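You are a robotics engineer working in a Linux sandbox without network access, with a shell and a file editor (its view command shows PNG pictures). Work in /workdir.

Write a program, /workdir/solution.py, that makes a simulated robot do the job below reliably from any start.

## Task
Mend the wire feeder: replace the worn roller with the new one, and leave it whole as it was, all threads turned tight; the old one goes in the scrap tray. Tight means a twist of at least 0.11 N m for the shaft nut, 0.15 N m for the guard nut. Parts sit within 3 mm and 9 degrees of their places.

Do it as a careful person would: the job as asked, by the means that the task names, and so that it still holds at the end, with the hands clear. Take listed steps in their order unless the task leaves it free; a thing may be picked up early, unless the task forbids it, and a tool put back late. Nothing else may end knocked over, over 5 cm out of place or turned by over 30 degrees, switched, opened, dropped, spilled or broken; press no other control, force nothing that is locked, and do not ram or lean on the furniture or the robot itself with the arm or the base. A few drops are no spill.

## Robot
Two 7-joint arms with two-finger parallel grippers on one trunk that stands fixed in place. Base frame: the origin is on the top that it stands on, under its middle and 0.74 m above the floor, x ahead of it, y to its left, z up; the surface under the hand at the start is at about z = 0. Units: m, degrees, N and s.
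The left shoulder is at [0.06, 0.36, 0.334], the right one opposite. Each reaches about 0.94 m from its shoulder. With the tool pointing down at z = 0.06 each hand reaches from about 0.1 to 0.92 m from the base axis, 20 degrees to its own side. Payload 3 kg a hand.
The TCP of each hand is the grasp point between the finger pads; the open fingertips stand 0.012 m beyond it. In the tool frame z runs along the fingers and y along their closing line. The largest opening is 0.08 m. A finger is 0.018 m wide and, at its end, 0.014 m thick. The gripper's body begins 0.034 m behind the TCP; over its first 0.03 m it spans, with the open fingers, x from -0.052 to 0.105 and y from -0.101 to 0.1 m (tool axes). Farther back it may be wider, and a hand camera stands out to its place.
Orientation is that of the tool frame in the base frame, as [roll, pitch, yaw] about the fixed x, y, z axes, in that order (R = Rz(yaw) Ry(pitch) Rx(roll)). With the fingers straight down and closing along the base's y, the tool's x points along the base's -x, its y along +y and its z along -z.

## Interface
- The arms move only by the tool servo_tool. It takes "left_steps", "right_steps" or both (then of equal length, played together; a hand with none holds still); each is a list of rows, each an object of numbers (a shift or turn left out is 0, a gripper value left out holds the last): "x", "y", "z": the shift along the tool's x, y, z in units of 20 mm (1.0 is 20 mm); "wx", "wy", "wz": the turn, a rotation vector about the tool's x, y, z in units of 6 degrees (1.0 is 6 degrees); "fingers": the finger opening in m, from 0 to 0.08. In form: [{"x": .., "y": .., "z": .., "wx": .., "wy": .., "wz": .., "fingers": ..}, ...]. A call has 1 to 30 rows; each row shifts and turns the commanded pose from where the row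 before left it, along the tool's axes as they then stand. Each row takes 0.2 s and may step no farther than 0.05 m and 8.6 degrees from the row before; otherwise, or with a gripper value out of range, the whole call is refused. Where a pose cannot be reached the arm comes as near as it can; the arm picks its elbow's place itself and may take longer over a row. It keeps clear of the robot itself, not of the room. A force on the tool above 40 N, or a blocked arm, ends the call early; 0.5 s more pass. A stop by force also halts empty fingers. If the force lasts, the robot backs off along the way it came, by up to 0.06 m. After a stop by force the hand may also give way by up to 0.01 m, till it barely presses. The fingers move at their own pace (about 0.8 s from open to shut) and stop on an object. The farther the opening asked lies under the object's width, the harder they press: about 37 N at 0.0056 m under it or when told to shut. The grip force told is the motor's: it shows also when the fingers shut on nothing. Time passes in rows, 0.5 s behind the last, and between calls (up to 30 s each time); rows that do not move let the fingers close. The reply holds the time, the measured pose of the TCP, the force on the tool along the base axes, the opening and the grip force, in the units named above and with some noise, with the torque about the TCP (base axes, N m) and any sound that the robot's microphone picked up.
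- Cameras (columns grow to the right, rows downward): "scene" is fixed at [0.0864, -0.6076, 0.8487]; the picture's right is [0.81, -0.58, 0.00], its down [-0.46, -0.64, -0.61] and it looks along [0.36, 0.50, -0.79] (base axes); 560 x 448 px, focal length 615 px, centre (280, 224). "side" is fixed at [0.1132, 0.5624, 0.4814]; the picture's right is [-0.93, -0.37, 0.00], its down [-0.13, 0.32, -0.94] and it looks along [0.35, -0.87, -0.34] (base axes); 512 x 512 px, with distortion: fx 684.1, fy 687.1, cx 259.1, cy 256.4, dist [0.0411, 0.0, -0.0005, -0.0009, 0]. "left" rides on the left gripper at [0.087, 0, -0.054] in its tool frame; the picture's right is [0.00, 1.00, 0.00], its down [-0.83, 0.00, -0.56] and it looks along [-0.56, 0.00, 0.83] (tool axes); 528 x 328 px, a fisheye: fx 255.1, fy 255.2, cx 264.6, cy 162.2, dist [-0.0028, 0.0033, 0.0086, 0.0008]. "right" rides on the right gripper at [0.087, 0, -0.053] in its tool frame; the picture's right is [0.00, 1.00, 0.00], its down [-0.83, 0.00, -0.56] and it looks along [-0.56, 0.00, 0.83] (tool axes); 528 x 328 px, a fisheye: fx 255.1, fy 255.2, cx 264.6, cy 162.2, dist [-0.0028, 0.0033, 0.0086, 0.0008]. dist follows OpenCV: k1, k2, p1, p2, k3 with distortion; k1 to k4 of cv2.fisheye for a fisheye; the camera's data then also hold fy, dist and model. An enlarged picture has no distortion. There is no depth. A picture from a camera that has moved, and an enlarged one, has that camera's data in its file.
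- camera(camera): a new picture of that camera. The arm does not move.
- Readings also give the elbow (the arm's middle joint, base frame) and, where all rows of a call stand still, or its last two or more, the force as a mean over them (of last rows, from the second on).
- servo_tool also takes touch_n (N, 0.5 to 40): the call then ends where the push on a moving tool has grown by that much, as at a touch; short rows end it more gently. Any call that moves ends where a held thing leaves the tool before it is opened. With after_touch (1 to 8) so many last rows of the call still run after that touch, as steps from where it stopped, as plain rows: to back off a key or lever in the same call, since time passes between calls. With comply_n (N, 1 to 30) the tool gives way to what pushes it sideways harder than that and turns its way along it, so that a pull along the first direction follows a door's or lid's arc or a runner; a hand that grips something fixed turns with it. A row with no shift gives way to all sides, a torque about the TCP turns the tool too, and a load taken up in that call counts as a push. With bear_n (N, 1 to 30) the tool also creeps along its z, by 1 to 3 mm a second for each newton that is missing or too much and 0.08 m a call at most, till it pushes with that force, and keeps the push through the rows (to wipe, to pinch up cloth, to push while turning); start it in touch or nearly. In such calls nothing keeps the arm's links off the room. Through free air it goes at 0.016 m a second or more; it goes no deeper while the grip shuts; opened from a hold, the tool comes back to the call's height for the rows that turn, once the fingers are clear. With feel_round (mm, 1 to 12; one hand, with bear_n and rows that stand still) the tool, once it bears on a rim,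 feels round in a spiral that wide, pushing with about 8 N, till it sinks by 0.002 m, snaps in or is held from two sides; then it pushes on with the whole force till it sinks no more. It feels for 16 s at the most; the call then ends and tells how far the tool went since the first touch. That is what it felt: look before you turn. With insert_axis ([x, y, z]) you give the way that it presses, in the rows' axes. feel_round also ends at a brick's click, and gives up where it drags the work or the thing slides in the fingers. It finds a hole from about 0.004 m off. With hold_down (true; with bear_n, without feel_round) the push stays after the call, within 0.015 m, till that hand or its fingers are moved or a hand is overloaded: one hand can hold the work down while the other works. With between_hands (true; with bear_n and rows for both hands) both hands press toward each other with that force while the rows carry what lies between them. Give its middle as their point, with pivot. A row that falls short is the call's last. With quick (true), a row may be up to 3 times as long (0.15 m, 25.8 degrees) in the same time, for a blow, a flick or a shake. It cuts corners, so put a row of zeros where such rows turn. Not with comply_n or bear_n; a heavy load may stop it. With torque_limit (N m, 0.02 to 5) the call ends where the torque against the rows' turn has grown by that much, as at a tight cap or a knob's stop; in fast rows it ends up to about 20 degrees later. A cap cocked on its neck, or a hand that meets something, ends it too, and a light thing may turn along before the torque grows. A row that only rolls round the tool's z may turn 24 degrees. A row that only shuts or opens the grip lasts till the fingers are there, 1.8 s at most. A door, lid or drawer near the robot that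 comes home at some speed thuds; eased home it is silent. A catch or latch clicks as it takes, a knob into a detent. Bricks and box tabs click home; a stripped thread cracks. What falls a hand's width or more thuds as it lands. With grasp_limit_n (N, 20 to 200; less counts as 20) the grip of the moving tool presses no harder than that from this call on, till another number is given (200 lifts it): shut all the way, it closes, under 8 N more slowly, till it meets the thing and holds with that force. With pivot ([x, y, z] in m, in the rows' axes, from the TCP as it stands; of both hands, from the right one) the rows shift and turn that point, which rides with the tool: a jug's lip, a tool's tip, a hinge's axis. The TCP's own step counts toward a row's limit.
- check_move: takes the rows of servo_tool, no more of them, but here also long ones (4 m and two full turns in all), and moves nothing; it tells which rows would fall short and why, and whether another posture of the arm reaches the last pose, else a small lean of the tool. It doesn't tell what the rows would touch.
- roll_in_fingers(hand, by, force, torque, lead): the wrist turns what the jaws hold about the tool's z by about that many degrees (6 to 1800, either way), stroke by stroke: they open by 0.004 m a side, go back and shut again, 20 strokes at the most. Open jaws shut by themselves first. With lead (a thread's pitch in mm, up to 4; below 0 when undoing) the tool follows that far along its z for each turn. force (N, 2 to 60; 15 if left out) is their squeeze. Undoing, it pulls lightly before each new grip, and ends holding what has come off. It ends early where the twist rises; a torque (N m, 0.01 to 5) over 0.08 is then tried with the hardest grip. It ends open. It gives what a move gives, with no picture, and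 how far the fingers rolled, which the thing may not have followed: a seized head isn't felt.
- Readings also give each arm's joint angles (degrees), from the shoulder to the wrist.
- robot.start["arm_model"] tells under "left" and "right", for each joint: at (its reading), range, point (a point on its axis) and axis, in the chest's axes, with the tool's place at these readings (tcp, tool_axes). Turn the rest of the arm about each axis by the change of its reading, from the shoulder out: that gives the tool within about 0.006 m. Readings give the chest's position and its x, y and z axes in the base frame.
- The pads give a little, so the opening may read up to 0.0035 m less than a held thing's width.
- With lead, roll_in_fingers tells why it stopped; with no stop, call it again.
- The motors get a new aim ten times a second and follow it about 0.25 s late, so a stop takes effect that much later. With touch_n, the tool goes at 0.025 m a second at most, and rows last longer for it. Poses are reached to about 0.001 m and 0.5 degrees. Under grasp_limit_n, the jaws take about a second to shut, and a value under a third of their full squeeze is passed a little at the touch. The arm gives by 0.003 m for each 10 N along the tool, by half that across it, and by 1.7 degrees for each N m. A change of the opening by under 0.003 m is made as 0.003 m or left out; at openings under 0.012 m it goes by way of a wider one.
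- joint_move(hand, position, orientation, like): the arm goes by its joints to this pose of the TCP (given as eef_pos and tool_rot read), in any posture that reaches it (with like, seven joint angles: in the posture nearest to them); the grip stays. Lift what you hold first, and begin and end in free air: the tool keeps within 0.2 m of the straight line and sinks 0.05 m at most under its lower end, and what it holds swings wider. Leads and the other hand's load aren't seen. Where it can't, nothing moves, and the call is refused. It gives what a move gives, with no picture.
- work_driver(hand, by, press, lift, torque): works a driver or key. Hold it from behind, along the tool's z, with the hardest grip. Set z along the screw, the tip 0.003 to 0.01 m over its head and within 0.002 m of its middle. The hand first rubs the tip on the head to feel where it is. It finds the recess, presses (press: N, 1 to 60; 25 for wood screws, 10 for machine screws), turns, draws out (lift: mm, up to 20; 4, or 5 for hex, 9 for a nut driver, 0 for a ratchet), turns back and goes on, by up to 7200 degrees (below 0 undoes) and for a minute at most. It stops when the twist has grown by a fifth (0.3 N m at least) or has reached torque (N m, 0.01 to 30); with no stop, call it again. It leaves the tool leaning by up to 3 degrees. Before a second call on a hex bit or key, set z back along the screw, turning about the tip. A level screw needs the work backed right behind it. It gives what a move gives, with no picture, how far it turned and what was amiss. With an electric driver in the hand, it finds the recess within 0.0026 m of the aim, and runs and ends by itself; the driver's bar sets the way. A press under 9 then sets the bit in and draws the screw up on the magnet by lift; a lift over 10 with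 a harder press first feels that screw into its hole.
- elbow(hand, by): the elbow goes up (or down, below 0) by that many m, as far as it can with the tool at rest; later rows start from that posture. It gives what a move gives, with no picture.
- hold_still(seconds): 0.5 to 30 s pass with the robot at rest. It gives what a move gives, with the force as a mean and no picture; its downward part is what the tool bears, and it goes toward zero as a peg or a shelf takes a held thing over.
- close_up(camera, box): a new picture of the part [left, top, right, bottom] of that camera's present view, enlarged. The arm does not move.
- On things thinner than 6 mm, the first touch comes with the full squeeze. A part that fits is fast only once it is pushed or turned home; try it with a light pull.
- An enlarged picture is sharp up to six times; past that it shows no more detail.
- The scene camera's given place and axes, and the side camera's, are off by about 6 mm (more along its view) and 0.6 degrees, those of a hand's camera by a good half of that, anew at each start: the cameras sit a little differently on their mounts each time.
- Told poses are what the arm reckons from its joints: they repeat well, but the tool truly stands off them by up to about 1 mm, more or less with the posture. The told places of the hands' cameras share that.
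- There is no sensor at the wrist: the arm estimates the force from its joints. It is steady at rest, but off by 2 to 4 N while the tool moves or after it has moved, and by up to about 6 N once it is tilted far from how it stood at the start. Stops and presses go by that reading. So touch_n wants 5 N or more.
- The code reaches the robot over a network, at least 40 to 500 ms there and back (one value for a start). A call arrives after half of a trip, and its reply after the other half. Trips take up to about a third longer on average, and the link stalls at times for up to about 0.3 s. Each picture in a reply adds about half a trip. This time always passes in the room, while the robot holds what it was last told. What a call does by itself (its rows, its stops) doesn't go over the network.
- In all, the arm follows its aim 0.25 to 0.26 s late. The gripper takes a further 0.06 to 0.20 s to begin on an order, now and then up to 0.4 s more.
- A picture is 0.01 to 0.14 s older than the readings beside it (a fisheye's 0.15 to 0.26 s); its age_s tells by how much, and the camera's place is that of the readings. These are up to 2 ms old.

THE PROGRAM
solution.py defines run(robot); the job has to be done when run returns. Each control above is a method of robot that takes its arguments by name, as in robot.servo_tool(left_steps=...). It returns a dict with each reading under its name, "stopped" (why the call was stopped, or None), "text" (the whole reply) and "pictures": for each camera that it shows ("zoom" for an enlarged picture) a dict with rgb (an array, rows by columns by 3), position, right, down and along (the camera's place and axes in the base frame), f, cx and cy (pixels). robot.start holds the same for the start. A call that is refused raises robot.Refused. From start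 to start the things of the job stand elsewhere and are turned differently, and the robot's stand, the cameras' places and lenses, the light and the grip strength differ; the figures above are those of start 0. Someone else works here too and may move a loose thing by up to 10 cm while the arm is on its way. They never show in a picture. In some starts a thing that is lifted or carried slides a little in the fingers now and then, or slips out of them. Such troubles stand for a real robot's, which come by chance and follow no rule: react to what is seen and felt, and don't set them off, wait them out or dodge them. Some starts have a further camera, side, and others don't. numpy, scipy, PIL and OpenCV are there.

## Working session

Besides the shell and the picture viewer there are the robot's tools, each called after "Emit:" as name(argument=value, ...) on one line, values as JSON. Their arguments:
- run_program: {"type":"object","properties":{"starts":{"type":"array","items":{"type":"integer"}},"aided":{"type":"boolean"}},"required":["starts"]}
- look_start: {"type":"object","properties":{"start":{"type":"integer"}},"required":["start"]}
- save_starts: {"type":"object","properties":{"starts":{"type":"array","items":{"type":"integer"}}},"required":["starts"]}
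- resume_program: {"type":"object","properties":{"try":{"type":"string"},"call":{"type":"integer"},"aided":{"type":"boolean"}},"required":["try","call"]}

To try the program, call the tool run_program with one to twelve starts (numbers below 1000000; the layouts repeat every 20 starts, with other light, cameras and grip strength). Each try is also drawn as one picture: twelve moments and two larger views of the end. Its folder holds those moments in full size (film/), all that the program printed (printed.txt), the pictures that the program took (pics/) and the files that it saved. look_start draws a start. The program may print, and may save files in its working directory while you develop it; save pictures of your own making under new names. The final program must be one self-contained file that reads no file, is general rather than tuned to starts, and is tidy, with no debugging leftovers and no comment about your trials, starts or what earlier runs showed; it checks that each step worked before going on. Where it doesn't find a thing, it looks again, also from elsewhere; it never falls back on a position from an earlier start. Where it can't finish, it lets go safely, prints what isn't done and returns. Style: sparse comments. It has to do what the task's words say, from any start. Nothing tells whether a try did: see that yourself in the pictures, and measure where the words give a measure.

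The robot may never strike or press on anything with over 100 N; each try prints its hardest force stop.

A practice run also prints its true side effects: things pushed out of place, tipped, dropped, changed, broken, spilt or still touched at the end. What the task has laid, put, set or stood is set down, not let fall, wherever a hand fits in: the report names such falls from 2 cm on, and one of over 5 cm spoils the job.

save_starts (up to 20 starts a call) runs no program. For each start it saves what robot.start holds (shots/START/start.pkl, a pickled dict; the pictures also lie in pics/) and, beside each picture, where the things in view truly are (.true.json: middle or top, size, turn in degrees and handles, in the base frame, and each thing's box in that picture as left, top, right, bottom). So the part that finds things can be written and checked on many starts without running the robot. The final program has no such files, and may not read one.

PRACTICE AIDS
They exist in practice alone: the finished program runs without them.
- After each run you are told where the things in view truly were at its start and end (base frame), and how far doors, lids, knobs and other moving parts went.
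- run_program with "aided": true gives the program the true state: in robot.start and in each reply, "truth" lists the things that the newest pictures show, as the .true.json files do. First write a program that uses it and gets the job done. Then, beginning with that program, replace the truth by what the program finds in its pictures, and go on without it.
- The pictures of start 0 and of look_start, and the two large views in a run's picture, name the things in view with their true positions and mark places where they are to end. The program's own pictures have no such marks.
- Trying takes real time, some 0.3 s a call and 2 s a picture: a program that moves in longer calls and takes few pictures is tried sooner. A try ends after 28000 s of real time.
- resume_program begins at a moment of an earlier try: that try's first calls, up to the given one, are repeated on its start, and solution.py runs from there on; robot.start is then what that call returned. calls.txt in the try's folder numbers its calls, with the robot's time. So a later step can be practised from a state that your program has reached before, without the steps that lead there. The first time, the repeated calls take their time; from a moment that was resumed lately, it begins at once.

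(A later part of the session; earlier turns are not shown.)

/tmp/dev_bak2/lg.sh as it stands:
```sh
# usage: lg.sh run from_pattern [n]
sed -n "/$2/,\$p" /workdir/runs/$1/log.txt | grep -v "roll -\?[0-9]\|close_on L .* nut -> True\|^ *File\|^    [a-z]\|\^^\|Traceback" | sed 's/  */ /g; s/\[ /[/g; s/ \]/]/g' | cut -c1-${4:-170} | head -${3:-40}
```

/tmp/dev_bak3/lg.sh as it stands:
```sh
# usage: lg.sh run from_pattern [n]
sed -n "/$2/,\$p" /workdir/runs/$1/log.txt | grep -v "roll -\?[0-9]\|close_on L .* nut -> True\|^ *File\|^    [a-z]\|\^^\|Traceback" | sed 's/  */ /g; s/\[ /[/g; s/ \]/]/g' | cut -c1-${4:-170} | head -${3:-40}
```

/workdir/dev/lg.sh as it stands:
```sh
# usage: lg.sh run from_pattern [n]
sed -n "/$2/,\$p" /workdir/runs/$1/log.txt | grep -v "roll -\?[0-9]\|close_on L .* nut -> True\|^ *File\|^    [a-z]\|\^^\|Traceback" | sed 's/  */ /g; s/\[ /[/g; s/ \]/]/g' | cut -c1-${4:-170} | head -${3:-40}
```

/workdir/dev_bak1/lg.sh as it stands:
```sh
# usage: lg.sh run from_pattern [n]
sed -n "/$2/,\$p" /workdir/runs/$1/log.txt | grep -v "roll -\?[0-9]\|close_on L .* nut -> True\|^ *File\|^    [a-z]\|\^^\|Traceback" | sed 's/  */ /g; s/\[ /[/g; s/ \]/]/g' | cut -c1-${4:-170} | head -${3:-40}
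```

```bash
cd /workdir; for r in 411 403 408; do echo == $r; sed -n '/> remove yoke/,/> remove shaft nut/p; /> fit yoke/,/> fit guard/p' runs/050_start$r/log.txt | sed 's/  */ /g; s/\[ /[/g; s/ \]/]/g; s/; the commanded.*//; s/F \[[^]]*\] //' | grep "choose\|STOP\|set_down\|slide_on ->\|close_on\|draw_up\|creep 0.0[7-9]\|creep 0.10\|swing\|carry" | cut -c1-150; done; echo == 401;  bash dev/lg.sh 050_start401 "> prop_up" 12 170; bash dev/lg.sh 050_start401 "> fit yoke" 44 170 | grep -v creep | sed 's/F \[[^]]*\] //'
```

```text
== 411
 203.6 choose L [104] yoke -> ([345.9 -179.2 79.9] y180/p-12 0.0800)
 215.4 creep 0.0799 -> False | tcp [346.3 -179.4 79.7] w 0.0799
 217.3 close_on L yoke -> True | tcp [346.2 -179.5 80.] w 0.0694 | est [344.6 -179.2 45.] -0 t0 held true [345 -180 60] y-90.0 t0
 222.3 creep 0.1080 -> True | tcp [346. -179.1 84.8] w 0.0694
 227.0 creep 0.1080 -> False | tcp [348.3 -179. 108.3] w 0.0694
 227.0 draw_up L yoke -> None | tcp [348.3 -179. 108.3] w 0.0694 | est [344.6 -179.2 45.] -0 t0 held true [347 -179 89] y-90.0 t0
 227.0 choose L [14] yoke -> ([245.8 -142.7 35.] y-0/p-12 0.0800)
 231.4 carry [211.2 -178.6 0.] y180/p-12 -> True | tcp [211.1 -178.4 71.6] w 0.0694
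 245.5 swing_to [211.2 -178.6 220.] y-0/p-12 -> True | tcp [211. -178.7 220.7] w 0.0694
 246.7 carry [211.2 -178.6 0.] y-0/p-12 -> True | tcp [211.3 -178.6 169.9] w 0.0694
 249.2 carry [245.8 -142.7 35.] y-0/p-12 -> True | tcp [246. -142.6 94.7] w 0.0694
 266.4 set_down L yoke ([245.8 -142.7 35.] y-0/p-12 0.0800) [8. -0. 0.] -> True | tcp [247.4 -142.4 169.3] w 0.08 | est [249. -143.6 0.2] 180 t0 loose
 938.5 choose L [104] yoke -> ([247.7 -143.7 35.1] y-0/p-12 0.0800)
 951.8 close_on L yoke -> True | tcp [247. -143.5 34.6] w 0.0694 | est [249. -143.6 0.2] 180 t0 held true [250 -144 15] y90.0 t0
 951.8 choose L [1] yoke -> ([346.6 -179.2 79.4] y180/p-12 0.0780)
 954.7 carry [211.2 -178.6 0.] y-0/p-12 -> True | tcp [210.8 -177.9 66.] w 0.0694
 968.5 swing_to [211.2 -178.6 220.] y180/p-12 -> True | tcp [211.5 -179.2 219.6] w 0.0694
 969.8 carry [211.2 -178.6 0.] y180/p-12 -> True | tcp [211.5 -178.2 170.2] w 0.0694
 973.8 carry [347.6 -179.2 111.4] y180/p-12 -> True | tcp [347.4 -178.5 125.9] w 0.0694
 977.3 creep 0.1004 -> False | tcp [347.8 -178.7 100.3] w 0.0694
 983.4 creep 0.0754 -> True | tcp [346.9 -179.3 79.5] w 0.0694
 983.4 slide_on -> True | tcp [346.9 -179.3 79.5] w 0.0694 | est [249. -143.6 0.2] 180 t0 held true [345 -180 60] y-90.0 t0
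 990.9 creep 0.0980 -> False | tcp [345.6 -179.2 97.8] w 0.0
 994.8 creep 0.0830 -> True | tcp [345. -179.5 87.2] w 0.0
== 403
 193.7 choose L [104] yoke -> ([395.7 -130.2 79.9] y180/p-12 0.0800)
 204.5 creep 0.0799 -> False | tcp [395.6 -130. 79.9] w 0.0798
 206.3 close_on L yoke -> True | tcp [395.6 -130. 80.1] w 0.0694 | est [394.4 -130.2 45.] -0 t0 held true [395 -130 60] y-90.0 t0
 210.9 creep 0.1081 -> False | tcp [395.7 -130.3 107.8] w 0.0694
 210.9 draw_up L yoke -> None | tcp [395.7 -130.3 107.8] w 0.0694 | est [394.4 -130.2 45.] -0 t0 held true [395 -130 88] y-90.0 t0
 210.9 choose L [14] yoke -> ([296. -87.5 35.1] y-0/p-12 0.0800)
 214.8 carry [260.9 -129.2 0.] y180/p-12 -> True | tcp [260. -129.5 73.] w 0.0694
 220.6 carry [260.9 -129.2 0.] y-0/p-12 -> True | tcp [260. -129.6 90.1] w 0.0694
 222.6 carry [296. -87.5 35.1] y-0/p-12 -> True | tcp [295.3 -87.7 81.1] w 0.0694
 238.8 set_down L yoke ([296. -87.5 35.1] y-0/p-12 0.0800) [8. -0.1 0.] -> True | tcp [296.9 -86.7 169.8] w 0.0799 | est [298.9 -87.4 0.1] 180 t0 loos
 651.4 choose L [104] yoke -> ([297.7 -87.5 35.] y-0/p-12 0.0800)
 663.9 close_on L yoke -> True | tcp [297.8 -88.1 35.1] w 0.0694 | est [298.9 -87.4 0.1] 180 t0 held true [300 -88 15] y90.0 t0
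 663.9 choose L [1] yoke -> ([395.6 -130.2 80.] y179/p-12 0.0780)
 666.6 carry [260.9 -129.2 0.] y-0/p-12 -> True | tcp [261. -130. 73.4] w 0.0694
 680.0 swing_to [260.9 -129.2 220.] y179/p-12 -> True | tcp [261. -129.1 219.6] w 0.0694
 681.1 carry [260.9 -129.2 0.] y179/p-12 -> True | tcp [260.8 -129.2 169.9] w 0.0694
 685.0 carry [396.6 -130.2 112.] y179/p-12 -> True | tcp [396.9 -130.7 126.6] w 0.0694
 688.2 creep 0.1010 -> False | tcp [396.8 -130.5 100.9] w 0.0694
 691.9 creep 0.0760 -> True | tcp [396. -130.5 96.6] w 0.0694
 696.8 #391 servo_tool STOP stopped in row 5 (left hand): it sank and bears again, or is held from two sides
 696.8 slide_on -> True | tcp [395.9 -130.4 80.] w 0.0694 | est [298.9 -87.4 0.1] 180 t0 held true [395 -130 60] y-90.0 t0
 703.5 creep 0.0980 -> False | tcp [394.7 -130.4 98.2] w 0.0
 706.9 creep 0.0830 -> True | tcp [394.4 -130.8 87.7] w 0.0
== 408
 200.7 choose L [104] yoke -> ([396.3 -129.5 79.9] y-180/p-12 0.0800)
 211.8 creep 0.0799 -> False | tcp [395.7 -129.6 79.9] w 0.08
 213.4 close_on L yoke -> True | tcp [395.7 -129.6 79.9] w 0.0694 | est [395.1 -129.5 45.] 0 t0 held true [395 -130 60] y-90.0 t0
 218.1 creep 0.1079 -> False | tcp [396. -129.5 107.4] w 0.0694
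 218.1 draw_up L yoke -> None | tcp [396. -129.5 107.4] w 0.0694 | est [395.1 -129.5 45.] 0 t0 held true [395 -130 88] y-90.0 t0
 218.1 choose L [21] yoke -> ([296.9 -87.6 34.9] y0/p-12 0.0800)
 222.2 carry [261.6 -129.7 0.] y-180/p-12 -> True | tcp [260.5 -130.1 72.] w 0.0694
 235.8 swing_to [261.6 -129.7 220.] y0/p-12 -> True | tcp [262. -129.8 220.6] w 0.0694
 236.9 carry [261.6 -129.7 0.] y0/p-12 -> True | tcp [262. -130.1 169.8] w 0.0694
 239.3 carry [296.9 -87.6 34.9] y0/p-12 -> True | tcp [297.2 -87.6 87.5] w 0.0694
 255.5 set_down L yoke ([296.9 -87.6 34.9] y0/p-12 0.0800) [8. 0. 0.] -> True | tcp [299.1 -87.6 169.9] w 0.08 | est [300. -87.8 -0.1] -180 t0 loose t
 773.4 choose L [104] yoke -> ([299. -87.8 34.8] y0/p-12 0.0800)
 785.8 close_on L yoke -> True | tcp [298.9 -87.5 35.] w 0.0694 | est [300. -87.8 -0.1] -180 t0 held true [299 -87 15] y90.0 t0
 785.8 choose L [1] yoke -> ([396.4 -129.5 80.1] y180/p-12 0.0780)
 788.6 carry [261.6 -129.7 0.] y0/p-12 -> True | tcp [261.3 -129.9 67.] w 0.0694
 802.1 swing_to [261.6 -129.7 220.] y180/p-12 -> True | tcp [260.7 -129.7 220.6] w 0.0694
 803.3 carry [261.6 -129.7 0.] y180/p-12 -> True | tcp [261.6 -129.4 169.3] w 0.0694
 807.3 carry [397.4 -129.5 112.1] y180/p-12 -> True | tcp [396.7 -129.1 126.7] w 0.0694
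 810.6 creep 0.1011 -> False | tcp [397.2 -129.9 101.3] w 0.0694
 816.5 creep 0.0761 -> True | tcp [396.6 -130. 80.1] w 0.0694
 816.5 slide_on -> True | tcp [396.6 -130. 80.1] w 0.0694 | est [300. -87.8 -0.1] -180 t0 held true [395 -130 60] y-90.0 t0
 823.3 creep 0.0980 -> False | tcp [395.2 -128.8 98.] w 0.0
 826.8 creep 0.0830 -> True | tcp [394.8 -128.6 88.2] w 0.0
== 401
 225.6 > prop_up L yoke #113
 225.6 choose L [18] yoke -> ([246.5 -170. 34.5] y0/p-12 0.0800)
 229.9 carry [212. -230.2 0.] y-180/p-12 -> True | tcp [212.2 -230.2 71.5] F [0.4 -0.5 -0.1] w 0.0694
 236.9 swing_to [212. -230.2 220.] y0/p-12 -> False | tcp [212.4 -230. 169.4] F [0.1 -0.8 -0.6] w 0.0694
 236.9 carry [212. -230.2 0.] y0/p-12 -> False | tcp [212.4 -230. 169.4] F [0.1 -0.8 -0.6] w 0.0694
 236.9 prop_up -> False | tcp [212.4 -230. 169.4] F [0.1 -0.8 -0.6] w 0.0694 | est [345.5 -229.4 45.] 0 t0 held true [212 -231 150] y28.0 t0
 236.9 > park L yoke #119
 236.9 choose L [32] yoke -> ([177.9 -13.3 22.3] y90/p46 0.0800)
 254.5 swing_to [177.9 -13.3 220.] y90/p46 -> True | tcp [178.8 -14.7 221.] F [-0.6 -0.2 -1.5] w 0.0694
 255.5 carry [177.9 -13.3 22.3] y90/p46 -> False | tcp [178.7 -14.7 220.9] F [-0.4 -0.2 -1.5] w 0.0694
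 255.5 set_down L yoke ([177.9 -13.3 22.3] y90/p46 0.0800) -> False | tcp [178.7 -14.7 220.9] F [-0.4 -0.2 -1.5] w 0.0694 | est [345.5 -229.4 45.] 0 t0 held true [178 -31
 255.5 no reach: ow 3, 4 (row 3: joint 6 at its end (1 is at the shoulder); short by 0.092 m and 0
 762.5 > fit yoke #450
 762.5 > pick L yoke #450
 762.5 choose L [104] yoke -> ([183.5 -26.3 22.5] y0/p29 0.0800)
 769.7 still_there L yoke -> True | tcp [183.8 -27. 82.3] w 0.0799 | est [155.7 -25.9 2.3] -180 t59 loose true [170 -26 10] y90.0 t58
 776.0 close_on L yoke -> True | tcp [183.9 -25.2 22.9] w 0.0696 | est [155.7 -25.9 2.3] -180 t59 held true [169 -25 10] y91.0 t58
 776.0 pick -> True | tcp [183.9 -25.2 22.9] w 0.0696 | est [155.7 -25.9 2.3] -180 t59 held true [169 -25 10] y91.0 t58
 776.0 > slide_on L yoke #457
 776.0 choose L [1] yoke -> ([348.6 -229.3 79.7] y-180/p-30 0.0780)
 781.3 carry [212. -230.2 0.] y0/p29 -> True | tcp [211.5 -231. 55.2] w 0.0696
 788.5 swing_to [212. -230.2 220.] y-180/p-30 -> False | tcp [211.6 -230.3 170.1] w 0.0696
 788.5 carry [212. -230.2 0.] y-180/p-30 -> False | tcp [211.6 -230.3 170.1] w 0.0696
 791.0 swing_to [349.6 -229.3 220.] y-180/p-30 -> False | tcp [212.2 -230.8 169.6] w 0.0696
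 791.0 carry [349.6 -229.3 111.7] y-180/p-30 -> False | tcp [212.2 -230.8 169.6] w 0.0696
 791.0 slide_on -> False | tcp [212.2 -230.8 169.6] w 0.0696 | est [155.7 -25.9 2.3] -180 t59 held true [207 -223 152] y29.0 t39
 791.0 > park L yoke #466
 791.0 no reach: ow 2, 3, 4, 5, 6 (row 2: the arm would meet the other arm; short by 0.036 m and 3
 791.0 no reach: ow 2, 3, 4, 5, 6, 7 (row 2: the arm would meet the other arm; short by 0.041 m an
 791.0 choose L [32] yoke -> ([181.8 -169.7 24.1] y0/p28 0.0800)
 799.8 swing_to [181.8 -169.7 220.] y0/p28 -> True | tcp [182.1 -168.9 220.] w 0.0696
 801.0 carry [181.8 -169.7 24.1] y0/p28 -> True | tcp [181.7 -169.8 169.6] w 0.0696
 814.0 > search yoke #480
 814.0 > locate yoke [154. -170.2 2.8] 0.0407 #480
 827.6 no reach: ow 4, 5, 6 (row 4: the arm would meet the other arm; short by 0.001 m and 6.0 deg
 837.7 swing_to [194. -170.2 220.] y-180/p0 -> True | tcp [194.2 -170. 219.9] w 0.0794
 840.2 fit_pose 3 views 0.68 [168.7 -169.7 8.9] t57 true [168 -170 10] y91.0 t58
 840.2 locate -> (0.2202 [155.8 -169.8 0.3] y-179/p123) | est [154. -170.2 2.8] -180 t58 lost true [168 -170 10] y91.0 t58
 840.2 set_down L yoke ([181.8 -169.7 24.1] y0/p28 0.0800) -> True | tcp [193.3 -170.5 170.] w 0.0794 | est [155.8 -169.8 0.3] -179 t57 loose true [168 
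 852.3 > pick L yoke #499
 852.3 choose L [96] yoke -> ([183.2 -169.8 21.4] y1/p33 0.0800)
 862.6 still_there L yoke -> True | tcp [182.4 -172.3 81.5] w 0.0794 | est [155.8 -169.8 0.3] -179 t57 loose true [168 -170 10] y91.0 t58
 869.1 close_on L yoke -> True | tcp [182.2 -170.6 21.3] w 0.0696 | est [155.8 -169.8 0.3] -179 t57 held true [168 -171 10] y91.0 t58
 869.1 pick -> True | tcp [182.2 -170.6 21.3] w 0.0696 | est [155.8 -169.8 0.3] -179 t57 held true [168 -171 10] y91.0 t58
 869.1 > slide_on L yoke #506
 869.1 choose L [1] yoke -> ([348.5 -229.4 78.6] y-180/p-24 0.0780)
 871.9 carry [212. -230.2 0.] y1/p33 -> True | tcp [211.8 -230.4 55.8] w 0.0696
 879.5 swing_to [212. -230.2 220.] y-180/p-24 -> False | tcp [210.9 -230.8 170.2] w 0.0696
 879.5 carry [212. -230.2 0.] y-180/p-24 -> False | tcp [210.9 -230.8 170.2] w 0.0696
 882.0 swing_to [349.5 -229.4 220.] y-180/p-24 -> False | tcp [211.9 -231.1 170.1] w 0.0696
 882.0 carry [349.5 -229.4 110.6] y-180/p-24 -> False | tcp [211.9 -231.1 170.1] w 0.0696
 882.0 slide_on -> False | tcp [211.9 -231.1 170.1] w 0.0696 | est [155.8 -169.8 0.3] -179 t57 held true [207 -224 155] y26.0 t38
```

```bash
cd /workdir; ls; ls dev; wc -l dev/*.py; ls runs | tail -20
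```

```text
__pycache__
dev
dev_bak1
lst.py
m1.png
m2.png
pics
runs
shots
solution.py
start0
a_head.py
b_view.py
c_find.py
d_part.py
e_arm.py
ed.py
f_room.py
g_job.py
kin.py
lg.sh
lib.py
lm.py
mk.sh
mont.py
old
t
x_drops.py
x_rest.py
x_stress.py
x_t.py
x_yoke.py
y_drop.py
z_dbg.py
  132 dev/a_head.py
   90 dev/b_view.py
  222 dev/c_find.py
  108 dev/d_part.py
  210 dev/e_arm.py
   15 dev/ed.py
  121 dev/f_room.py
  716 dev/g_job.py
   53 dev/kin.py
   92 dev/lib.py
   13 dev/lm.py
   14 dev/mont.py
   35 dev/x_drops.py
   23 dev/x_rest.py
   33 dev/x_stress.py
   15 dev/x_t.py
   15 dev/x_yoke.py
   30 dev/y_drop.py
   96 dev/z_dbg.py
 2033 total
048_start400
048_start401
048_start402
048_start403
048_start404
048_start405
048_start406
048_start407
048_start408
048_start409
048_start410
048_start411
049_start401
049_start406
049_start409
049_start411
050_start401
050_start403
050_start408
050_start411
```

```bash
cd /workdir; cat dev/g_job.py
```

```text
class Job:
    def __init__(self, robot):
        self.parts = make_parts()
        self.guard_nut, self.guard, self.yoke, self.shaft_nut, self.collar, self.worn, self.new = self.parts
        self.new.state = 'lost'
        self.room = Room(self.parts)
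        self.left, self.right = Arm(robot, 'left', self.room), Arm(robot, 'right', self.room)
        self.first_views = self.first_shift = None
        self.fitted, self.tried = [], []

    def use(self, arm):
        """Clears the way for one arm, and gives its hand room to turn."""
        other = self.left if arm is self.right else self.right
        other.stand_by()
        if self.room.table is not None and not arm.load and apart(arm.p, other.base) < 0.27:
            arm.hover(self.room.on_feeder((*CASE[0], arm.p[2])), arm.aim_R)
        return arm

    # Looking

    def overviews(self, arm, shift):
        views = []
        for p, yaw in OVERVIEWS:
            arm.rise(0.3)
            arm.hover(np.add(p, shift), facing(yaw), fingers=0.08)
            views.append(arm.look())
        return views

    def balance(self, arm, views):
        """Takes the table's colour as the camera's white."""
        samples = [view.sample(grid((0.25, -0.1), 0.2, 0.005, 0)) for view in views]
        table = np.median(np.concatenate([rgb[seen] for rgb, seen in samples]), axis=0)
        arm.white = table if arm.white is None else table * arm.white
        for view in views:
            view.rgb /= table

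    def survey(self):
        arm, room = self.use(self.left), self.room
        for shift in SHIFTS:
            views = self.overviews(arm, shift)
            self.balance(arm, views)
            score, room.shaft, room.yaw = find_feeder(views)
            if score < 0.25 or not (self.measure_feeder() or self.measure_feeder()):
                continue
            for view in views:
                view.mount(arm.fix)
            score, room.tray, room.tray_yaw = find_tray(views, WORK, 0.35)
            if score > 0.5:
                break
        else:
            raise Stuck('the feeder and the tray were not both found')
        for part in self.parts[:-1]:
            self.seated(part)
        room.chart(table_map(views))
        self.first_views, self.first_shift = views, shift
        self.search(self.new)

    def measure_feeder(self):
        arm, room = self.left, self.room
        deck, views = room.on_feeder((*PLATE[0], DECK)), []
        for yaw in (-180, -90, 0):
            R = facing(room.yaw + yaw, 10)
            arm.hover(deck - R @ (EYE + 0.225 * GAZE), R)
            views.append(arm.look(deck, 0.09))
        fit, shaft, yaw, fix = fit_deck(views, room.shaft, room.yaw, arm.fix)
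        if fit > 0.4:
            room.shaft, room.yaw, arm.fix = shaft, yaw, fix
        return fit > 0.62

    def seated(self, part):
        part.state, part.p, part.R = 'seated', self.room.on_feeder(part.seat), turn('z', self.room.yaw)

    def inspect(self, arm, part, near, span):
        """Looks for a part that stands within span of a place; notes where it is if it's there."""
        near = at(near, self.room.floor(near))
        view = arm.look(near + UP * part.height / 2, span + part.reach + 0.006)
        yaw = heading(part.R)
        turns = [turn('z', yaw + a) for a in range(-90, 90, 6)] if part.plan else [np.eye(3)]
        score, p, R = match_outline(view, part, near, span, turns, 0.0006)
        if score < 0.42:
            return False
        turns = [turn('z', a) @ R for a in range(-4, 5)] if part.plan else [R]
        score, p, R = match_outline(view, part, p, 0.002, turns, 0.0002)
        if part is self.new:
            score, top, yaw = match_square(view, p + UP * part.height, 0.005)
            p, R = at(top, p[2]), turn('z', yaw)
        if score > 0.55:
            part.lay(p, R)
        return score > 0.55

    def look_round(self, arm, p, radius):
        """Three pictures of a place, from sides as far apart as can be had."""
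        room, options, views = self.room, [], []
        prisms = room.prisms(None)
        inward = [at(q - p, 0) / max(apart(q, p), 0.001) for q in (arm.base, room.shaft)]
        for yaw in range(-180, 180, 30):
            R = facing(yaw)
            shifts = [0.04 * R[:, 0], 0 * UP] + [k * way for way in inward for k in (0.06, 0.12)]
            for cost, shift in zip((0, 0.3, 1, 2, 1.1, 2.1), shifts):
                for z in (max(TRAVEL, p[2] + 0.13), 0.24):
                    tcp = at(p, z) + shift
                    eye = tcp + R @ EYE
                    ahead = R.T @ (p - eye) / np.linalg.norm(p - eye)
                    if ahead @ GAZE < 0.8 or ahead[0] < -0.72 or room.gap(tcp + hand_shape(0.08) @ R.T, prisms) < 0.01:
                        continue
                    sight = p + np.linspace(0.05, 0.5, 14)[:, None] * (eye - p)
                    blocked = room.off_feeder(p) > 0 and room.gap(sight, prisms[:len(FITTINGS)]) < 0.004
                    strain = abs(arm.wrist_for(tcp, R) - arm.wrist_middle)
                    if strain < 150 and 0.24 < apart(tcp, arm.base) < 0.79:
                        options.append((cost + 10 * z + 4 * blocked + strain / 300, eye, tcp, R))
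        while options and len(views) < 3:
            options.sort(key=lambda o: o[0] + sum(5 * ramp(apart(o[1], view.p), 0.17, 0.0) for view in views))
            _, _, tcp, R = options.pop(0)
            if arm.reaches((at(tcp, max(tcp[2], arm.p[2])), R)) and arm.hover(tcp, R, fingers=0.08):
                views.append(arm.look(p, radius))
        return views

    def locate(self, part, near, span):
        """How well the part is seen within span of a place, lying any way round (above 0: surely), and its pose."""
        room = self.room
        near = at(near, room.floor(near) + 0.015)
        views = self.look_round(self.use(self.left), near, span + part.radius + 0.016)
        if len(views) < 2:
            return -1.0, None, None
        score, p, R = fit_pose(views, part, near, span, lambda points: room.relief(points, part, -0.0015))
        solid = max(part.opaque, key=np.ptp)
        inside = p + (0.7 * solid + 0.3 * solid.mean(0)) @ R.T
        hue = blend(views, inside[None], grey if part.plan or part is self.new else part.tone).mean()
        return score - np.interp(part.radius, (0.008, 0.012, 0.035), (0.62, 0.55, 0.46)) - 0.5 * (hue < 0.35), p, R

    def classify(self, part):
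        """Notes it where a part that was found sits on its pin or stands on the table."""
        room, p, tilt = self.room, part.p, tilt_of(part.R)
        middle, seat = p + part.R[:, 2] * part.height / 2, room.on_feeder(part.seat)
        raised = middle[2] - part.height / 2 - seat[2]
        aligned = not part.plan or abs(wrap(heading(part.R) - room.yaw, part.period)) < 6
        if apart(middle, seat) < 0.003 and aligned and tilt < 12 and -0.003 < raised < 0.003 + THREAD * bool(part.tight):
            self.seated(part)
            part.p[2] += np.clip(raised, 0, THREAD * bool(part.tight))
        elif part is not self.yoke and tilt < 14 and middle[2] - part.height / 2 < room.floor(p) + 0.003 < DECK:
            part.lay(at(middle, room.floor(p)), turn('z', heading(part.R)))

    def lookalikes(self, part, views):
        """Places on the table where the views show something of the part's colour and shape."""
        room = self.room
        turns = [turn('z', a) for a in range(0, 180, 30)] if part.plan else [np.eye(3)]
        free = (room.table > 0) & (room.relief(MAP, part, 0.003) < 0.005)
        found = []
        for view in views * 2:
            allowed = lambda points: on_map(free, points) & ~room.hides(view.p, points)
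            score, p, _ = match_outline(view, part, at(WORK, 0), 0.42, turns, 0.0015, allowed)
            free &= apart(MAP, p) > 0.02
            found.append((score, p))
        return [p for score, p in sorted(found, key=lambda f: -f[0]) if score > 0.25][:4]

    def newcomers(self, part, views):
        """Places where the views show something that wasn't there at first."""
        room = self.room
        known = (room.relief(MAP, part, 0.008) > 0.01) & (room.off_feeder(MAP) > 0.008)
        deck = slab(MAP, room.on_feeder(PLATE[0]), np.add(PLATE[1], 0.015), room.yaw) < 0
        change = change_map(self.first_views, views) * np.where(known, 0.3, 1) * ~deck * (room.unknown < 0.03)
        for _ in range(4):
            p = MAP[np.unravel_index(change.argmax(), change.shape)]
            if change.max() > 0.03:
                yield p
            change[apart(MAP, p) < 0.025 + part.radius / 2] = 0

    def places(self, part):
        """Where to look for a lost part, and how far round, the likeliest place first."""
        room, arm, last = self.room, self.left, part.p
        span, deck = 0.018 + part.radius / 3, (room.on_feeder(PLATE[0]), 0.07)
        if last is None:
            yield from ((p, span) for p in self.lookalikes(part, self.first_views))
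        else:
            fell_on_feeder = room.off_feeder(last) < 0.01
            yield deck if fell_on_feeder else (last, span + 0.01)
            yield from ((p, span) for p in self.newcomers(part, self.overviews(arm, self.first_shift)))
            yield (last, span + 0.01) if fell_on_feeder else deck
        for shift in SHIFTS[1:]:
            yield from ((p, span) for p in self.lookalikes(part, self.overviews(arm, shift)))

    def search(self, part):
        """Finds a lost part; failing a sure sighting, a fair one near its last place is left to the jaws to prove."""
        part.state, best = 'lost', (-0.13, None, None)
        for near, span in self.places(part):
            score, p, R = self.locate(part, near, span)
            if score > 0:
                break
            if p is not None and part.p is not None:
                score -= 0.5 * apart(p, part.p)
            best = max(best, (score, p, R), key=lambda sighting: sighting[0])
        else:
            _, p, R = best
        if p is None:
            raise Stuck(f'the {part.name} was not found')
        if part is self.guard and R[:, 0] @ part.R[:, 0] < 0:
            R = R @ turn('z', 180)
        part.lay(p, R)
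        self.classify(part)

    def still_there(self, arm, part):
        view = arm.look(part.middle(), part.reach + 0.012)
        if part is self.yoke:
            return np.mean(view.misses(part, part.p[None], part.R[None]) < 0.002) > 0.0
        if part is self.new:
            score, p, _ = match_square(view, part.p + UP * part.height, 0.008)
        else:
            score, p, _ = match_outline(view, part, part.p, 0.008, [part.R], 0.0004)
        return score > 0.4 and apart(p, part.p) < 0.003

    # Taking and setting down

    def hardship(self, arm, p, R, opening, prisms):
        wrist, strain = apart(p - 0.2 * R[:, 2], arm.base), abs(arm.wrist_for(p, R) - arm.wrist_middle)
        if strain > 158 or not 0.22 < wrist < 0.82:
            return np.inf
        hand = p + hand_shape(opening) @ R.T
        gap = self.room.gap(hand, prisms)
        crowded = min(apart(hand, other.base).min() for other in (self.left, self.right))
        repeats = sum(np.linalg.norm(p - q) < 0.008 and angle(R, S) < 14 for q, S in self.tried)
        return (np.inf if gap < 0.001 else max(0.0, 0.008 - gap) * 500) + ramp(strain, 120, 160) + 3 * (
            ramp(wrist, 0.77, 0.8) + ramp(wrist, 0.32, 0.27) + 2 * ramp(crowded, 0.17, 0.12) + repeats)

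    def choose(self, arm, options, skip, limit=50):
        """The best of the (cost, place, turn, opening) options that is clear of the room and in reach."""
        prisms, failed = self.room.prisms(skip), []
        queue = sorted((option[0], k, False) for k, option in enumerate(options))
        while queue and queue[0][0] < np.inf and len(failed) < limit:
            cost, k, weighed = heapq.heappop(queue)
            p, R, opening = options[k][1:4]
            if not weighed:
                heapq.heappush(queue, (cost + self.hardship(arm, p, R, opening, prisms), k, True))
            elif not any(np.trace(R.T @ S) > 2.975 and apart(p, q) < 0.015 for q, S in failed):
                corners = [*arm.detour(arm.p, p), p]
                high = max(arm.aim_p[2], self.room.headroom(arm.p, *corners))
                if arm.reaches((at(arm.aim_p, high), arm.aim_R), *((at(q, high), R) for q in corners), (p, R)):
                    return options[k][1:]
                failed.append((p, R))
        return None

    def fits_seat(self, part, twist):
        """Whether a part held like this goes on with the hand's usual turn over the feeder."""
        R = facing(-90) @ twist
        return R[2, 2] > 0.997 and abs(wrap(heading(R), part.period)) < 3

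    def grasps(self, part):
        """Grips across the part's axis; those that leave it least askew when it's set down cost least."""
        stands, options = part.stands(), []
        for a in part.sides or range(-180, 180, 6 if stands else 15):
            for pitch in range(-24, 49, 6) if stands or part is self.guard else range(-180, 180, 6):
                R = part.R @ facing(a, pitch)
                lean = 180 - tilt_of(R)
                if lean > 50 or abs(R[2, 1]) > 0.7:
                    continue
                p = part.middle() - PINCH * R[:, 2]
                p[2] += np.clip(self.room.floor(p) + 0.0017 - (p + hand_shape(part.width) @ R.T)[:, 2].min(), 0, 0.008)
                upright = wrap(pitch, 180) if len(part.solids) == 1 else pitch
                cost = lean / 12 + abs(wrap(heading(R) - self.room.yaw - part.hand_yaw)) / 180 + 4 * abs(R[2, 1])
                cost += 4 * bool(part.sides and a != part.hand_yaw)
                if stands:
                    cost += 6 * (not self.fits_seat(part, R.T @ part.R))
                elif part is self.yoke:
                    cost += abs(pitch - YOKE_SLANT) / 5
                else:
                    cost += abs(upright - np.clip(upright, *LEANS)) / 4 + abs(upright) / 30
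                options += [(cost, p, R, min(part.width + 0.014, 0.08)), (cost + 1, p, R, part.width + 0.007)]
                if not stands and lean < 25:
                    options += [(cost + 3, p + at(R[:, 0], 0) * k, R, part.width + 0.007) for k in (-0.005, 0.005)]
        return options

    def drags(self, part):
        """Ways to draw a part into the open, with the shut fingertips on its top."""
        room, moves, options = self.room, [], []
        points, prisms = part.p + part.wires[0, ::3] @ part.R.T, room.prisms(part)
        centre, low, high = points.mean(0), points[:, 2].min(), points[:, 2].max()
        top = at(points[points[:, 2] > high - 0.002].mean(0), high)
        around = grid(centre, 0.21, 0.0015, 0)
        heights = room.relief(around, part, -0.001)
        under = lambda q: on_map(heights, q, around[0, 0], 0.0015)
        for way, length in product(range(0, 360, 15), (0.015, 0.03, 0.06, 0.09)):
            travel = turn('z', room.yaw + way)[:, 0] * length
            swept, end = points + np.linspace(0.005 / length, 1, 12)[:, None, None] * travel, centre + travel
< truncated lines 285-388 >
...EANS, k)) for k in (1, 0.7, 0.4, 0)}, key=lambda a: abs(a - best)):
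            options = []
            for (rank, (spot, yaw)), a in product(enumerate(spots), part.sides or range(-180, 180, 15)):
                R = facing(yaw + a, pitch)
                cost = abs(arm.wrist_for(spot, R) - arm.wrist_for(arm.p, arm.R)) / 180 + rank * (0.2 if part.recline else 20)
                if part.recline:
                    # The next grip will have to lean toward the part's top.
                    x, y, _ = R @ part.twist[:, 2]
                    cost += min(self.hardship(arm, at(spot, 0.022), facing(np.degrees(np.arctan2(y, x)), 42), 0.08, prisms), 20)
                options.append((cost, self.resting(part, spot, R), R, min(part.width + 0.012, 0.08)))
            for _ in range(4):
                plan = self.choose(arm, options, part)
                if plan is None:
                    break
                if self.set_down(arm, part, plan):
                    return
                options = [option for option in options if apart(option[1], plan[0]) > 0.02]
        raise Stuck(f'there is no room to set the {part.name} down')

    def turn_aside(self, arm, R):
        """Turns the load beside the feeder rather than over it."""
        p = self.room.on_feeder((GATE - 0.025, 0))
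        return arm.carry(p, arm.aim_R) and arm.carry(p, R)

    def prop_up(self, arm, part):
        """Stands a part that would topple with its heavy side against the feeder's case; tells whether it did."""
        room, options = self.room, []
        R = turn('z', room.yaw + 180) @ part.twist.T
        for y in np.arange(-0.042, 0.08, 0.006):
            spot = room.on_feeder((WALL - part.plan[0] - 0.004, y))
            space = room.clearance(spot + part.points @ (R @ part.twist).T, part).min()
            if space > 0.006:
                options.append((200 * max(0.035 - space, 0) + 10 * abs(y), self.resting(part, spot, R), R, 0.08))
        plan = tilt_of(R) > 150 and self.choose(arm, options, part)
        return plan and self.turn_aside(arm, R) and self.set_down(arm, part, plan, turn('z', room.yaw) @ [0.008, 0, 0])

    def take(self, part):
        """Gets a loose part into the left hand, with the right one's help where it lies out of reach."""
        for _ in range(8):
            try:
                if part.state != 'loose' or self.pick(self.left, part):
                    return
            except OutOfReach:
                if self.pick(self.right, part):
                    self.park(self.right, part, self.left)
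        raise Stuck(f'the {part.name} could not be picked up')

    def stand_up(self, part):
        for _ in range(6):
            if part.state != 'loose' or part.stands():
                return
            self.take(part)
            if part.state == 'held':
                self.park(self.left, part)
        raise Stuck(f'the {part.name} could not be stood up')

    def find_tray_again(self, arm):
        room = self.room
        self.use(arm)
        way = at(room.tray - arm.base, 0)
        p = at(arm.base, 0.28) + way * np.clip(np.linalg.norm(way), 0.36, 0.7) / np.linalg.norm(way)
        for yaw in (0, 90, -90):
            arm.hover(p, facing(arm.bearing(p) + 180 * (np.linalg.norm(way) > 0.7 or np.linalg.norm(way) < 0.36) + yaw))
            score, tray, tray_yaw = find_tray([arm.look()], room.tray, 0.13)
            if score > 0.6:
                room.tray, room.tray_yaw = tray, tray_yaw
                return
        raise Stuck('the tray was not found')

    def put_in_tray(self, arm, part):
        room = self.room
        level, bearing = pitch_of(part.twist.T), arm.bearing(room.tray)
        options = []
        for shift in ((0, 0), (0.018, 0), (-0.018, 0), (0.018, 0.012), (-0.018, 0.012), (0.018, -0.012), (-0.018, -0.012)):
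            spot = room.tray + turn('z', room.tray_yaw) @ [*shift, 0]
            for tilt in (0, 12, -12, 22, -22, 32, -32):
                lean = turn('z', bearing) @ turn('y', tilt) @ turn('z', -bearing)
                for yaw in range(0, 360, 15):
                    R = lean @ facing(room.tray_yaw + yaw, level)
                    options.append((abs(tilt) / 12 + 50 * np.hypot(*shift), self.resting(part, spot, R), R, part.width + 0.008))
        plan = self.choose(arm, options, part)
        if plan is None:
            raise OutOfReach('the tray is out of reach')
        return self.set_down(arm, part, plan)

    def scrap(self, arm, part):
        for _ in range(8):
            if part.state == 'held' or self.pick(arm, part):
                placed = self.put_in_tray(arm, part)
                if placed and part.stands() and not self.inspect(arm, part, part.p, 0.012):
                    self.search(part)
                self.find_tray_again(arm)
                if placed and self.room.off_tray(part.p) < -0.012:
                    part.state = 'scrapped'
                    return
        raise Stuck(f'the {part.name} does not stay in the tray')

    # Work on the feeder

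    def seat_pose(self, part, yaw=None):
        yaw = self.room.yaw + part.hand_yaw if yaw is None else yaw
        return self.room.on_feeder(part.seat) + UP * (part.waist + PINCH), facing(yaw)

    def reach_for(self, arm, part, yaw=None):
        p, R = self.seat_pose(part, yaw)
        p[2] += part.p[2] - part.seat[2]
        if not arm.hover(p, R, fingers=min(part.width + 0.012, 0.08)):
            raise Stuck(f'the {part.name} is out of reach')
        arm.go(at(p, part.p[2] + part.height + 0.024), R, step=0.02)
        return not arm.creep(p[2], step=0.005, touch=8)

    def lift_off(self, arm, part):
        for _ in range(3):
            if self.reach_for(arm, part) and self.close_on(arm, part):
                self.draw_up(arm, part)
                return
            arm.grip(part.width + 0.014)
        raise Stuck(f'the {part.name} could not be taken off')

    def draw_up(self, arm, part):
        """Lifts the held part off its pin, a little to the side where it catches. One that jams is pressed back down."""
        foot, low = arm.aim_p + self.leeway(part) / 2, arm.p[2] - 0.012
        clear = part.tip + 0.004 + part.lift(arm.R @ part.twist) - (arm.R @ part.offset)[2]
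        for shift in (0, 0.001, -0.0007, 0.002, -0.0015, 0):
            arm.go(foot + turn('z', self.room.yaw) @ [shift, 0, 0], touch_n=20)
            if not arm.creep(max(clear, arm.p[2] + 0.004), touch=12):
                return
            foot[2] = max(foot[2], arm.p[2] - 0.003)
        self.tried.append((arm.p, arm.R))
        arm.creep(low, touch=10)
        arm.grip(part.width + 0.008)
        part.state = 'lost'
        if apart(part.middle(), self.room.on_feeder(part.seat)) < 0.006:
            self.height_of(arm, part)
        raise Slipped(part)

    def leeway(self, part):
        """The yoke passes close by the shaft nut, so it's kept to its pins' far side."""
        return turn('z', self.room.yaw) @ [0.001 * (part is self.yoke), 0, 0]

    def unscrew(self, arm, nut):
        if not self.reach_for(arm, nut, arm.easy_yaw(nut.p) - STROKE / 2):
            raise Stuck(f'the {nut.name} could not be gripped')
        p = arm.aim_p.copy()
        for _ in range(16):
            if not self.close_on(arm, nut):
                raise Stuck(f'the {nut.name} could not be gripped')
            z = arm.p[2]
            arm.wind(STROKE / 2, -PULL)
            if arm.p[2] > z + 0.7 * PULL and arm.force[2] > -4:
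                self.draw_up(arm, nut)
                return
            nut.state, nut.p[2] = 'seated', min(nut.p[2] + STROKE / 360 * LEAD, nut.seat[2] + THREAD)
            arm.grip(nut.width + 0.01)
            arm.go(at(p, nut.p[2] + nut.waist + PINCH), touch_n=20)
            arm.wind(-STROKE / 2)
        raise Stuck(f'the {nut.name} does not come off')

    def slide_on(self, arm, part):
        """Lowers the held part over its pin, down to its seat or to the start of its thread."""
        rest = at(self.room.on_feeder(part.seat), part.seat[2] + THREAD * bool(part.tight))
        R = turn('z', self.room.yaw) @ part.twist.T if part is self.yoke else self.seat_pose(part)[1]
        goal = rest - R @ part.offset
        if not (self.choose(arm, [(0, goal, R, 0.078)], part) if part is self.yoke else self.fits_seat(part, part.twist)):
            return False
        start = goal + UP * (part.tip - rest[2] + 0.008) + self.leeway(part)
        if part is self.yoke:
            self.turn_aside(arm, R)
        if not arm.carry(start, R):
            return False
        for shift in (0, 0.003, -0.003):
            aside = R[:, 0] * [shift, shift, 0]
            arm.go(start + aside + UP * 0.004, R, step=0.015)
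            if part is self.yoke and not arm.creep(start[2] - 0.011):
                arm.go(arm.aim_p - self.leeway(part), touch_n=10)
            for _ in range(3):
                arm.creep(goal[2] - 0.004)
                if arm.p[2] < goal[2] + 0.0016:
                    return True
                arm.servo([{'z': 0.0}] * 5, bear_n=8, feel_round=2 if part is self.yoke else 3, insert_axis=(-R[2]).tolist())
                arm.sync()
                # The part may have slid down in the fingers, so the hand stops a little early.
                if 'two sides' in (arm.stopped or '') and arm.p[2] < goal[2] + 0.007:
                    return True
            arm.go(at(arm.aim_p, start[2]), step=0.005)
        return False

    def twist_of(self, arm, idle):
        """Drags the shut jaws round the knurl of a nut that is home; gives the peak torque over the idle one."""
        torques = []
        for _ in range(24):
            arm.roll(5)
            torques.append(arm.torque[2])
        ripple = np.mean(np.array(torques) * np.exp(1j * np.radians(60 * np.arange(24))))
        return np.mean(torques) - idle + 2 * abs(ripple)

    def screw_down(self, arm, nut):
        home, idle = self.seat_pose(nut)[0], []
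        p = at(arm.aim_p, home[2] + THREAD)
        arm.wind(-STROKE / 2, 0.0015)
        for stroke in range(16):
            idle.append(arm.torque[2])
            arm.grip(nut.width + 0.01)
            p[2] = max(p[2] - STROKE / 360 * LEAD, home[2])
            arm.go(p, touch_n=20)
            arm.wind(STROKE / 2)
            if not self.close_on(arm, nut):
                nut.state = 'lost'
                raise Slipped(nut)
            if stroke * STROKE >= 360 * THREAD / LEAD and self.twist_of(arm, np.mean(idle[:8])) > nut.tight + 0.02:
                return
            arm.wind(-STROKE / 2, 0.001)
        raise Stuck(f'the {nut.name} does not get tight')

    def height_of(self, arm, part):
        """How far over its seat the part's foot is, by a touch on its top."""
        p, R = self.seat_pose(part)
        z = part.seat[2] + part.height + 0.012
        arm.rise(0.14)
        arm.go(at(p, max(arm.aim_p[2], 0.14)), R, fingers=0.01 if part.tip > z - 0.012 else 0.0)
        if not arm.creep(z + 0.01, step=0.005, touch=8):
            arm.creep(z - 0.005)
        height = arm.p[2] - z
        arm.rise()
        return height

    def persist(self, step, part):
        """Does a step, and goes on with it from where the part lands if it slips."""
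        for _ in range(8):
            try:
                if part.state == 'lost':
                    self.search(part)
                if part is not self.yoke:
                    self.stand_up(part)
                return step(part)
            except Slipped:
                continue
        raise Stuck(f'the {part.name} keeps slipping')

    def remove(self, part):
        arm = self.use(self.left)
        for _ in range(5):
            if part.state == 'seated' and part is not self.yoke:
                (self.unscrew if part.tight else self.lift_off)(arm, part)
            elif part.state != 'held' and self.room.off_feeder(part.middle()) < 0:
                self.pick(arm, part)
            else:
                break
        else:
            raise Stuck(f'the {part.name} could not be taken off')
        if part is self.worn:
            try:
                self.scrap(arm, part)
            except OutOfReach:
                if arm.load:
                    self.park(arm, part, self.right)
        elif arm.load and not (part.recline and self.prop_up(arm, part)):
            self.park(arm, part)

    def fit(self, part):
        for _ in range(8):
            arm = self.use(self.left)
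            if part is not self.yoke:
                self.stand_up(part)
            self.take(part)
            if part.state == 'seated':
                if not (self.reach_for(arm, part) and self.close_on(arm, part)):
                    self.search(part)
                    continue
                arm.creep(arm.p[2] - 0.004, touch=10)
            elif not self.slide_on(arm, part):
                self.park(arm, part)
                continue
            self.seated(part)
            if part.tight:
                self.screw_down(arm, part)
            arm.grip(part.width + 0.01)
            self.seated(part)
            if abs(self.height_of(arm, part)) < 0.002:
                return
            self.search(part)
        raise Stuck(f'the {part.name} does not go on')

    def finish_scrapping(self, part):
        if part.state != 'scrapped':
            self.scrap(self.right, part)

    def work(self):
        self.survey()
        for part in self.parts[:-1]:
            self.persist(self.remove, part)
        for part in (self.new, *self.parts[4::-1]):
            self.persist(self.fit, part)
            self.fitted.append(part)
        self.persist(self.finish_scrapping, self.worn)

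    def let_go(self, arm):
        """Leaves a held part on its pin if it's there, else on the table, and takes the hand clear."""
        part = arm.load
        with suppress(Stuck, Slipped):
            foot = arm.p + arm.R @ part.offset if part else None
            if part and (foot[2] > part.tip or apart(foot, self.room.on_feeder(part.seat)) > 0.005):
                self.park(self.use(arm), part)
        with suppress(Slipped):
            if arm.load and arm.p[2] > TRAVEL:
                arm.hover(self.room.on_feeder(PLATE[0]), arm.aim_R)
            if arm.load:
                arm.creep(PINCH + 0.008, step=0.004)
        arm.grip(arm.width + 0.012)
        arm.stand_by()

    def undone(self):
        steps = [f'fit the {part.name}' for part in (self.new, *self.parts[4::-1]) if part not in self.fitted]
        return steps + ['put the worn roller in the tray'] * (self.worn.state != 'scrapped')


def run(robot):
    job = Job(robot)
    try:
        job.work()
    except (Stuck, robot.Refused) as trouble:
        print(f'Stopped: {trouble}. Not done: {", ".join(job.undone())}.')
        for arm in sorted((job.left, job.right), key=lambda arm: arm.p[2]):
            with suppress(robot.Refused):
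                job.let_go(arm)
    else:
        job.left.stand_by()
        job.right.stand_by()
        print('The feeder is mended.')
```

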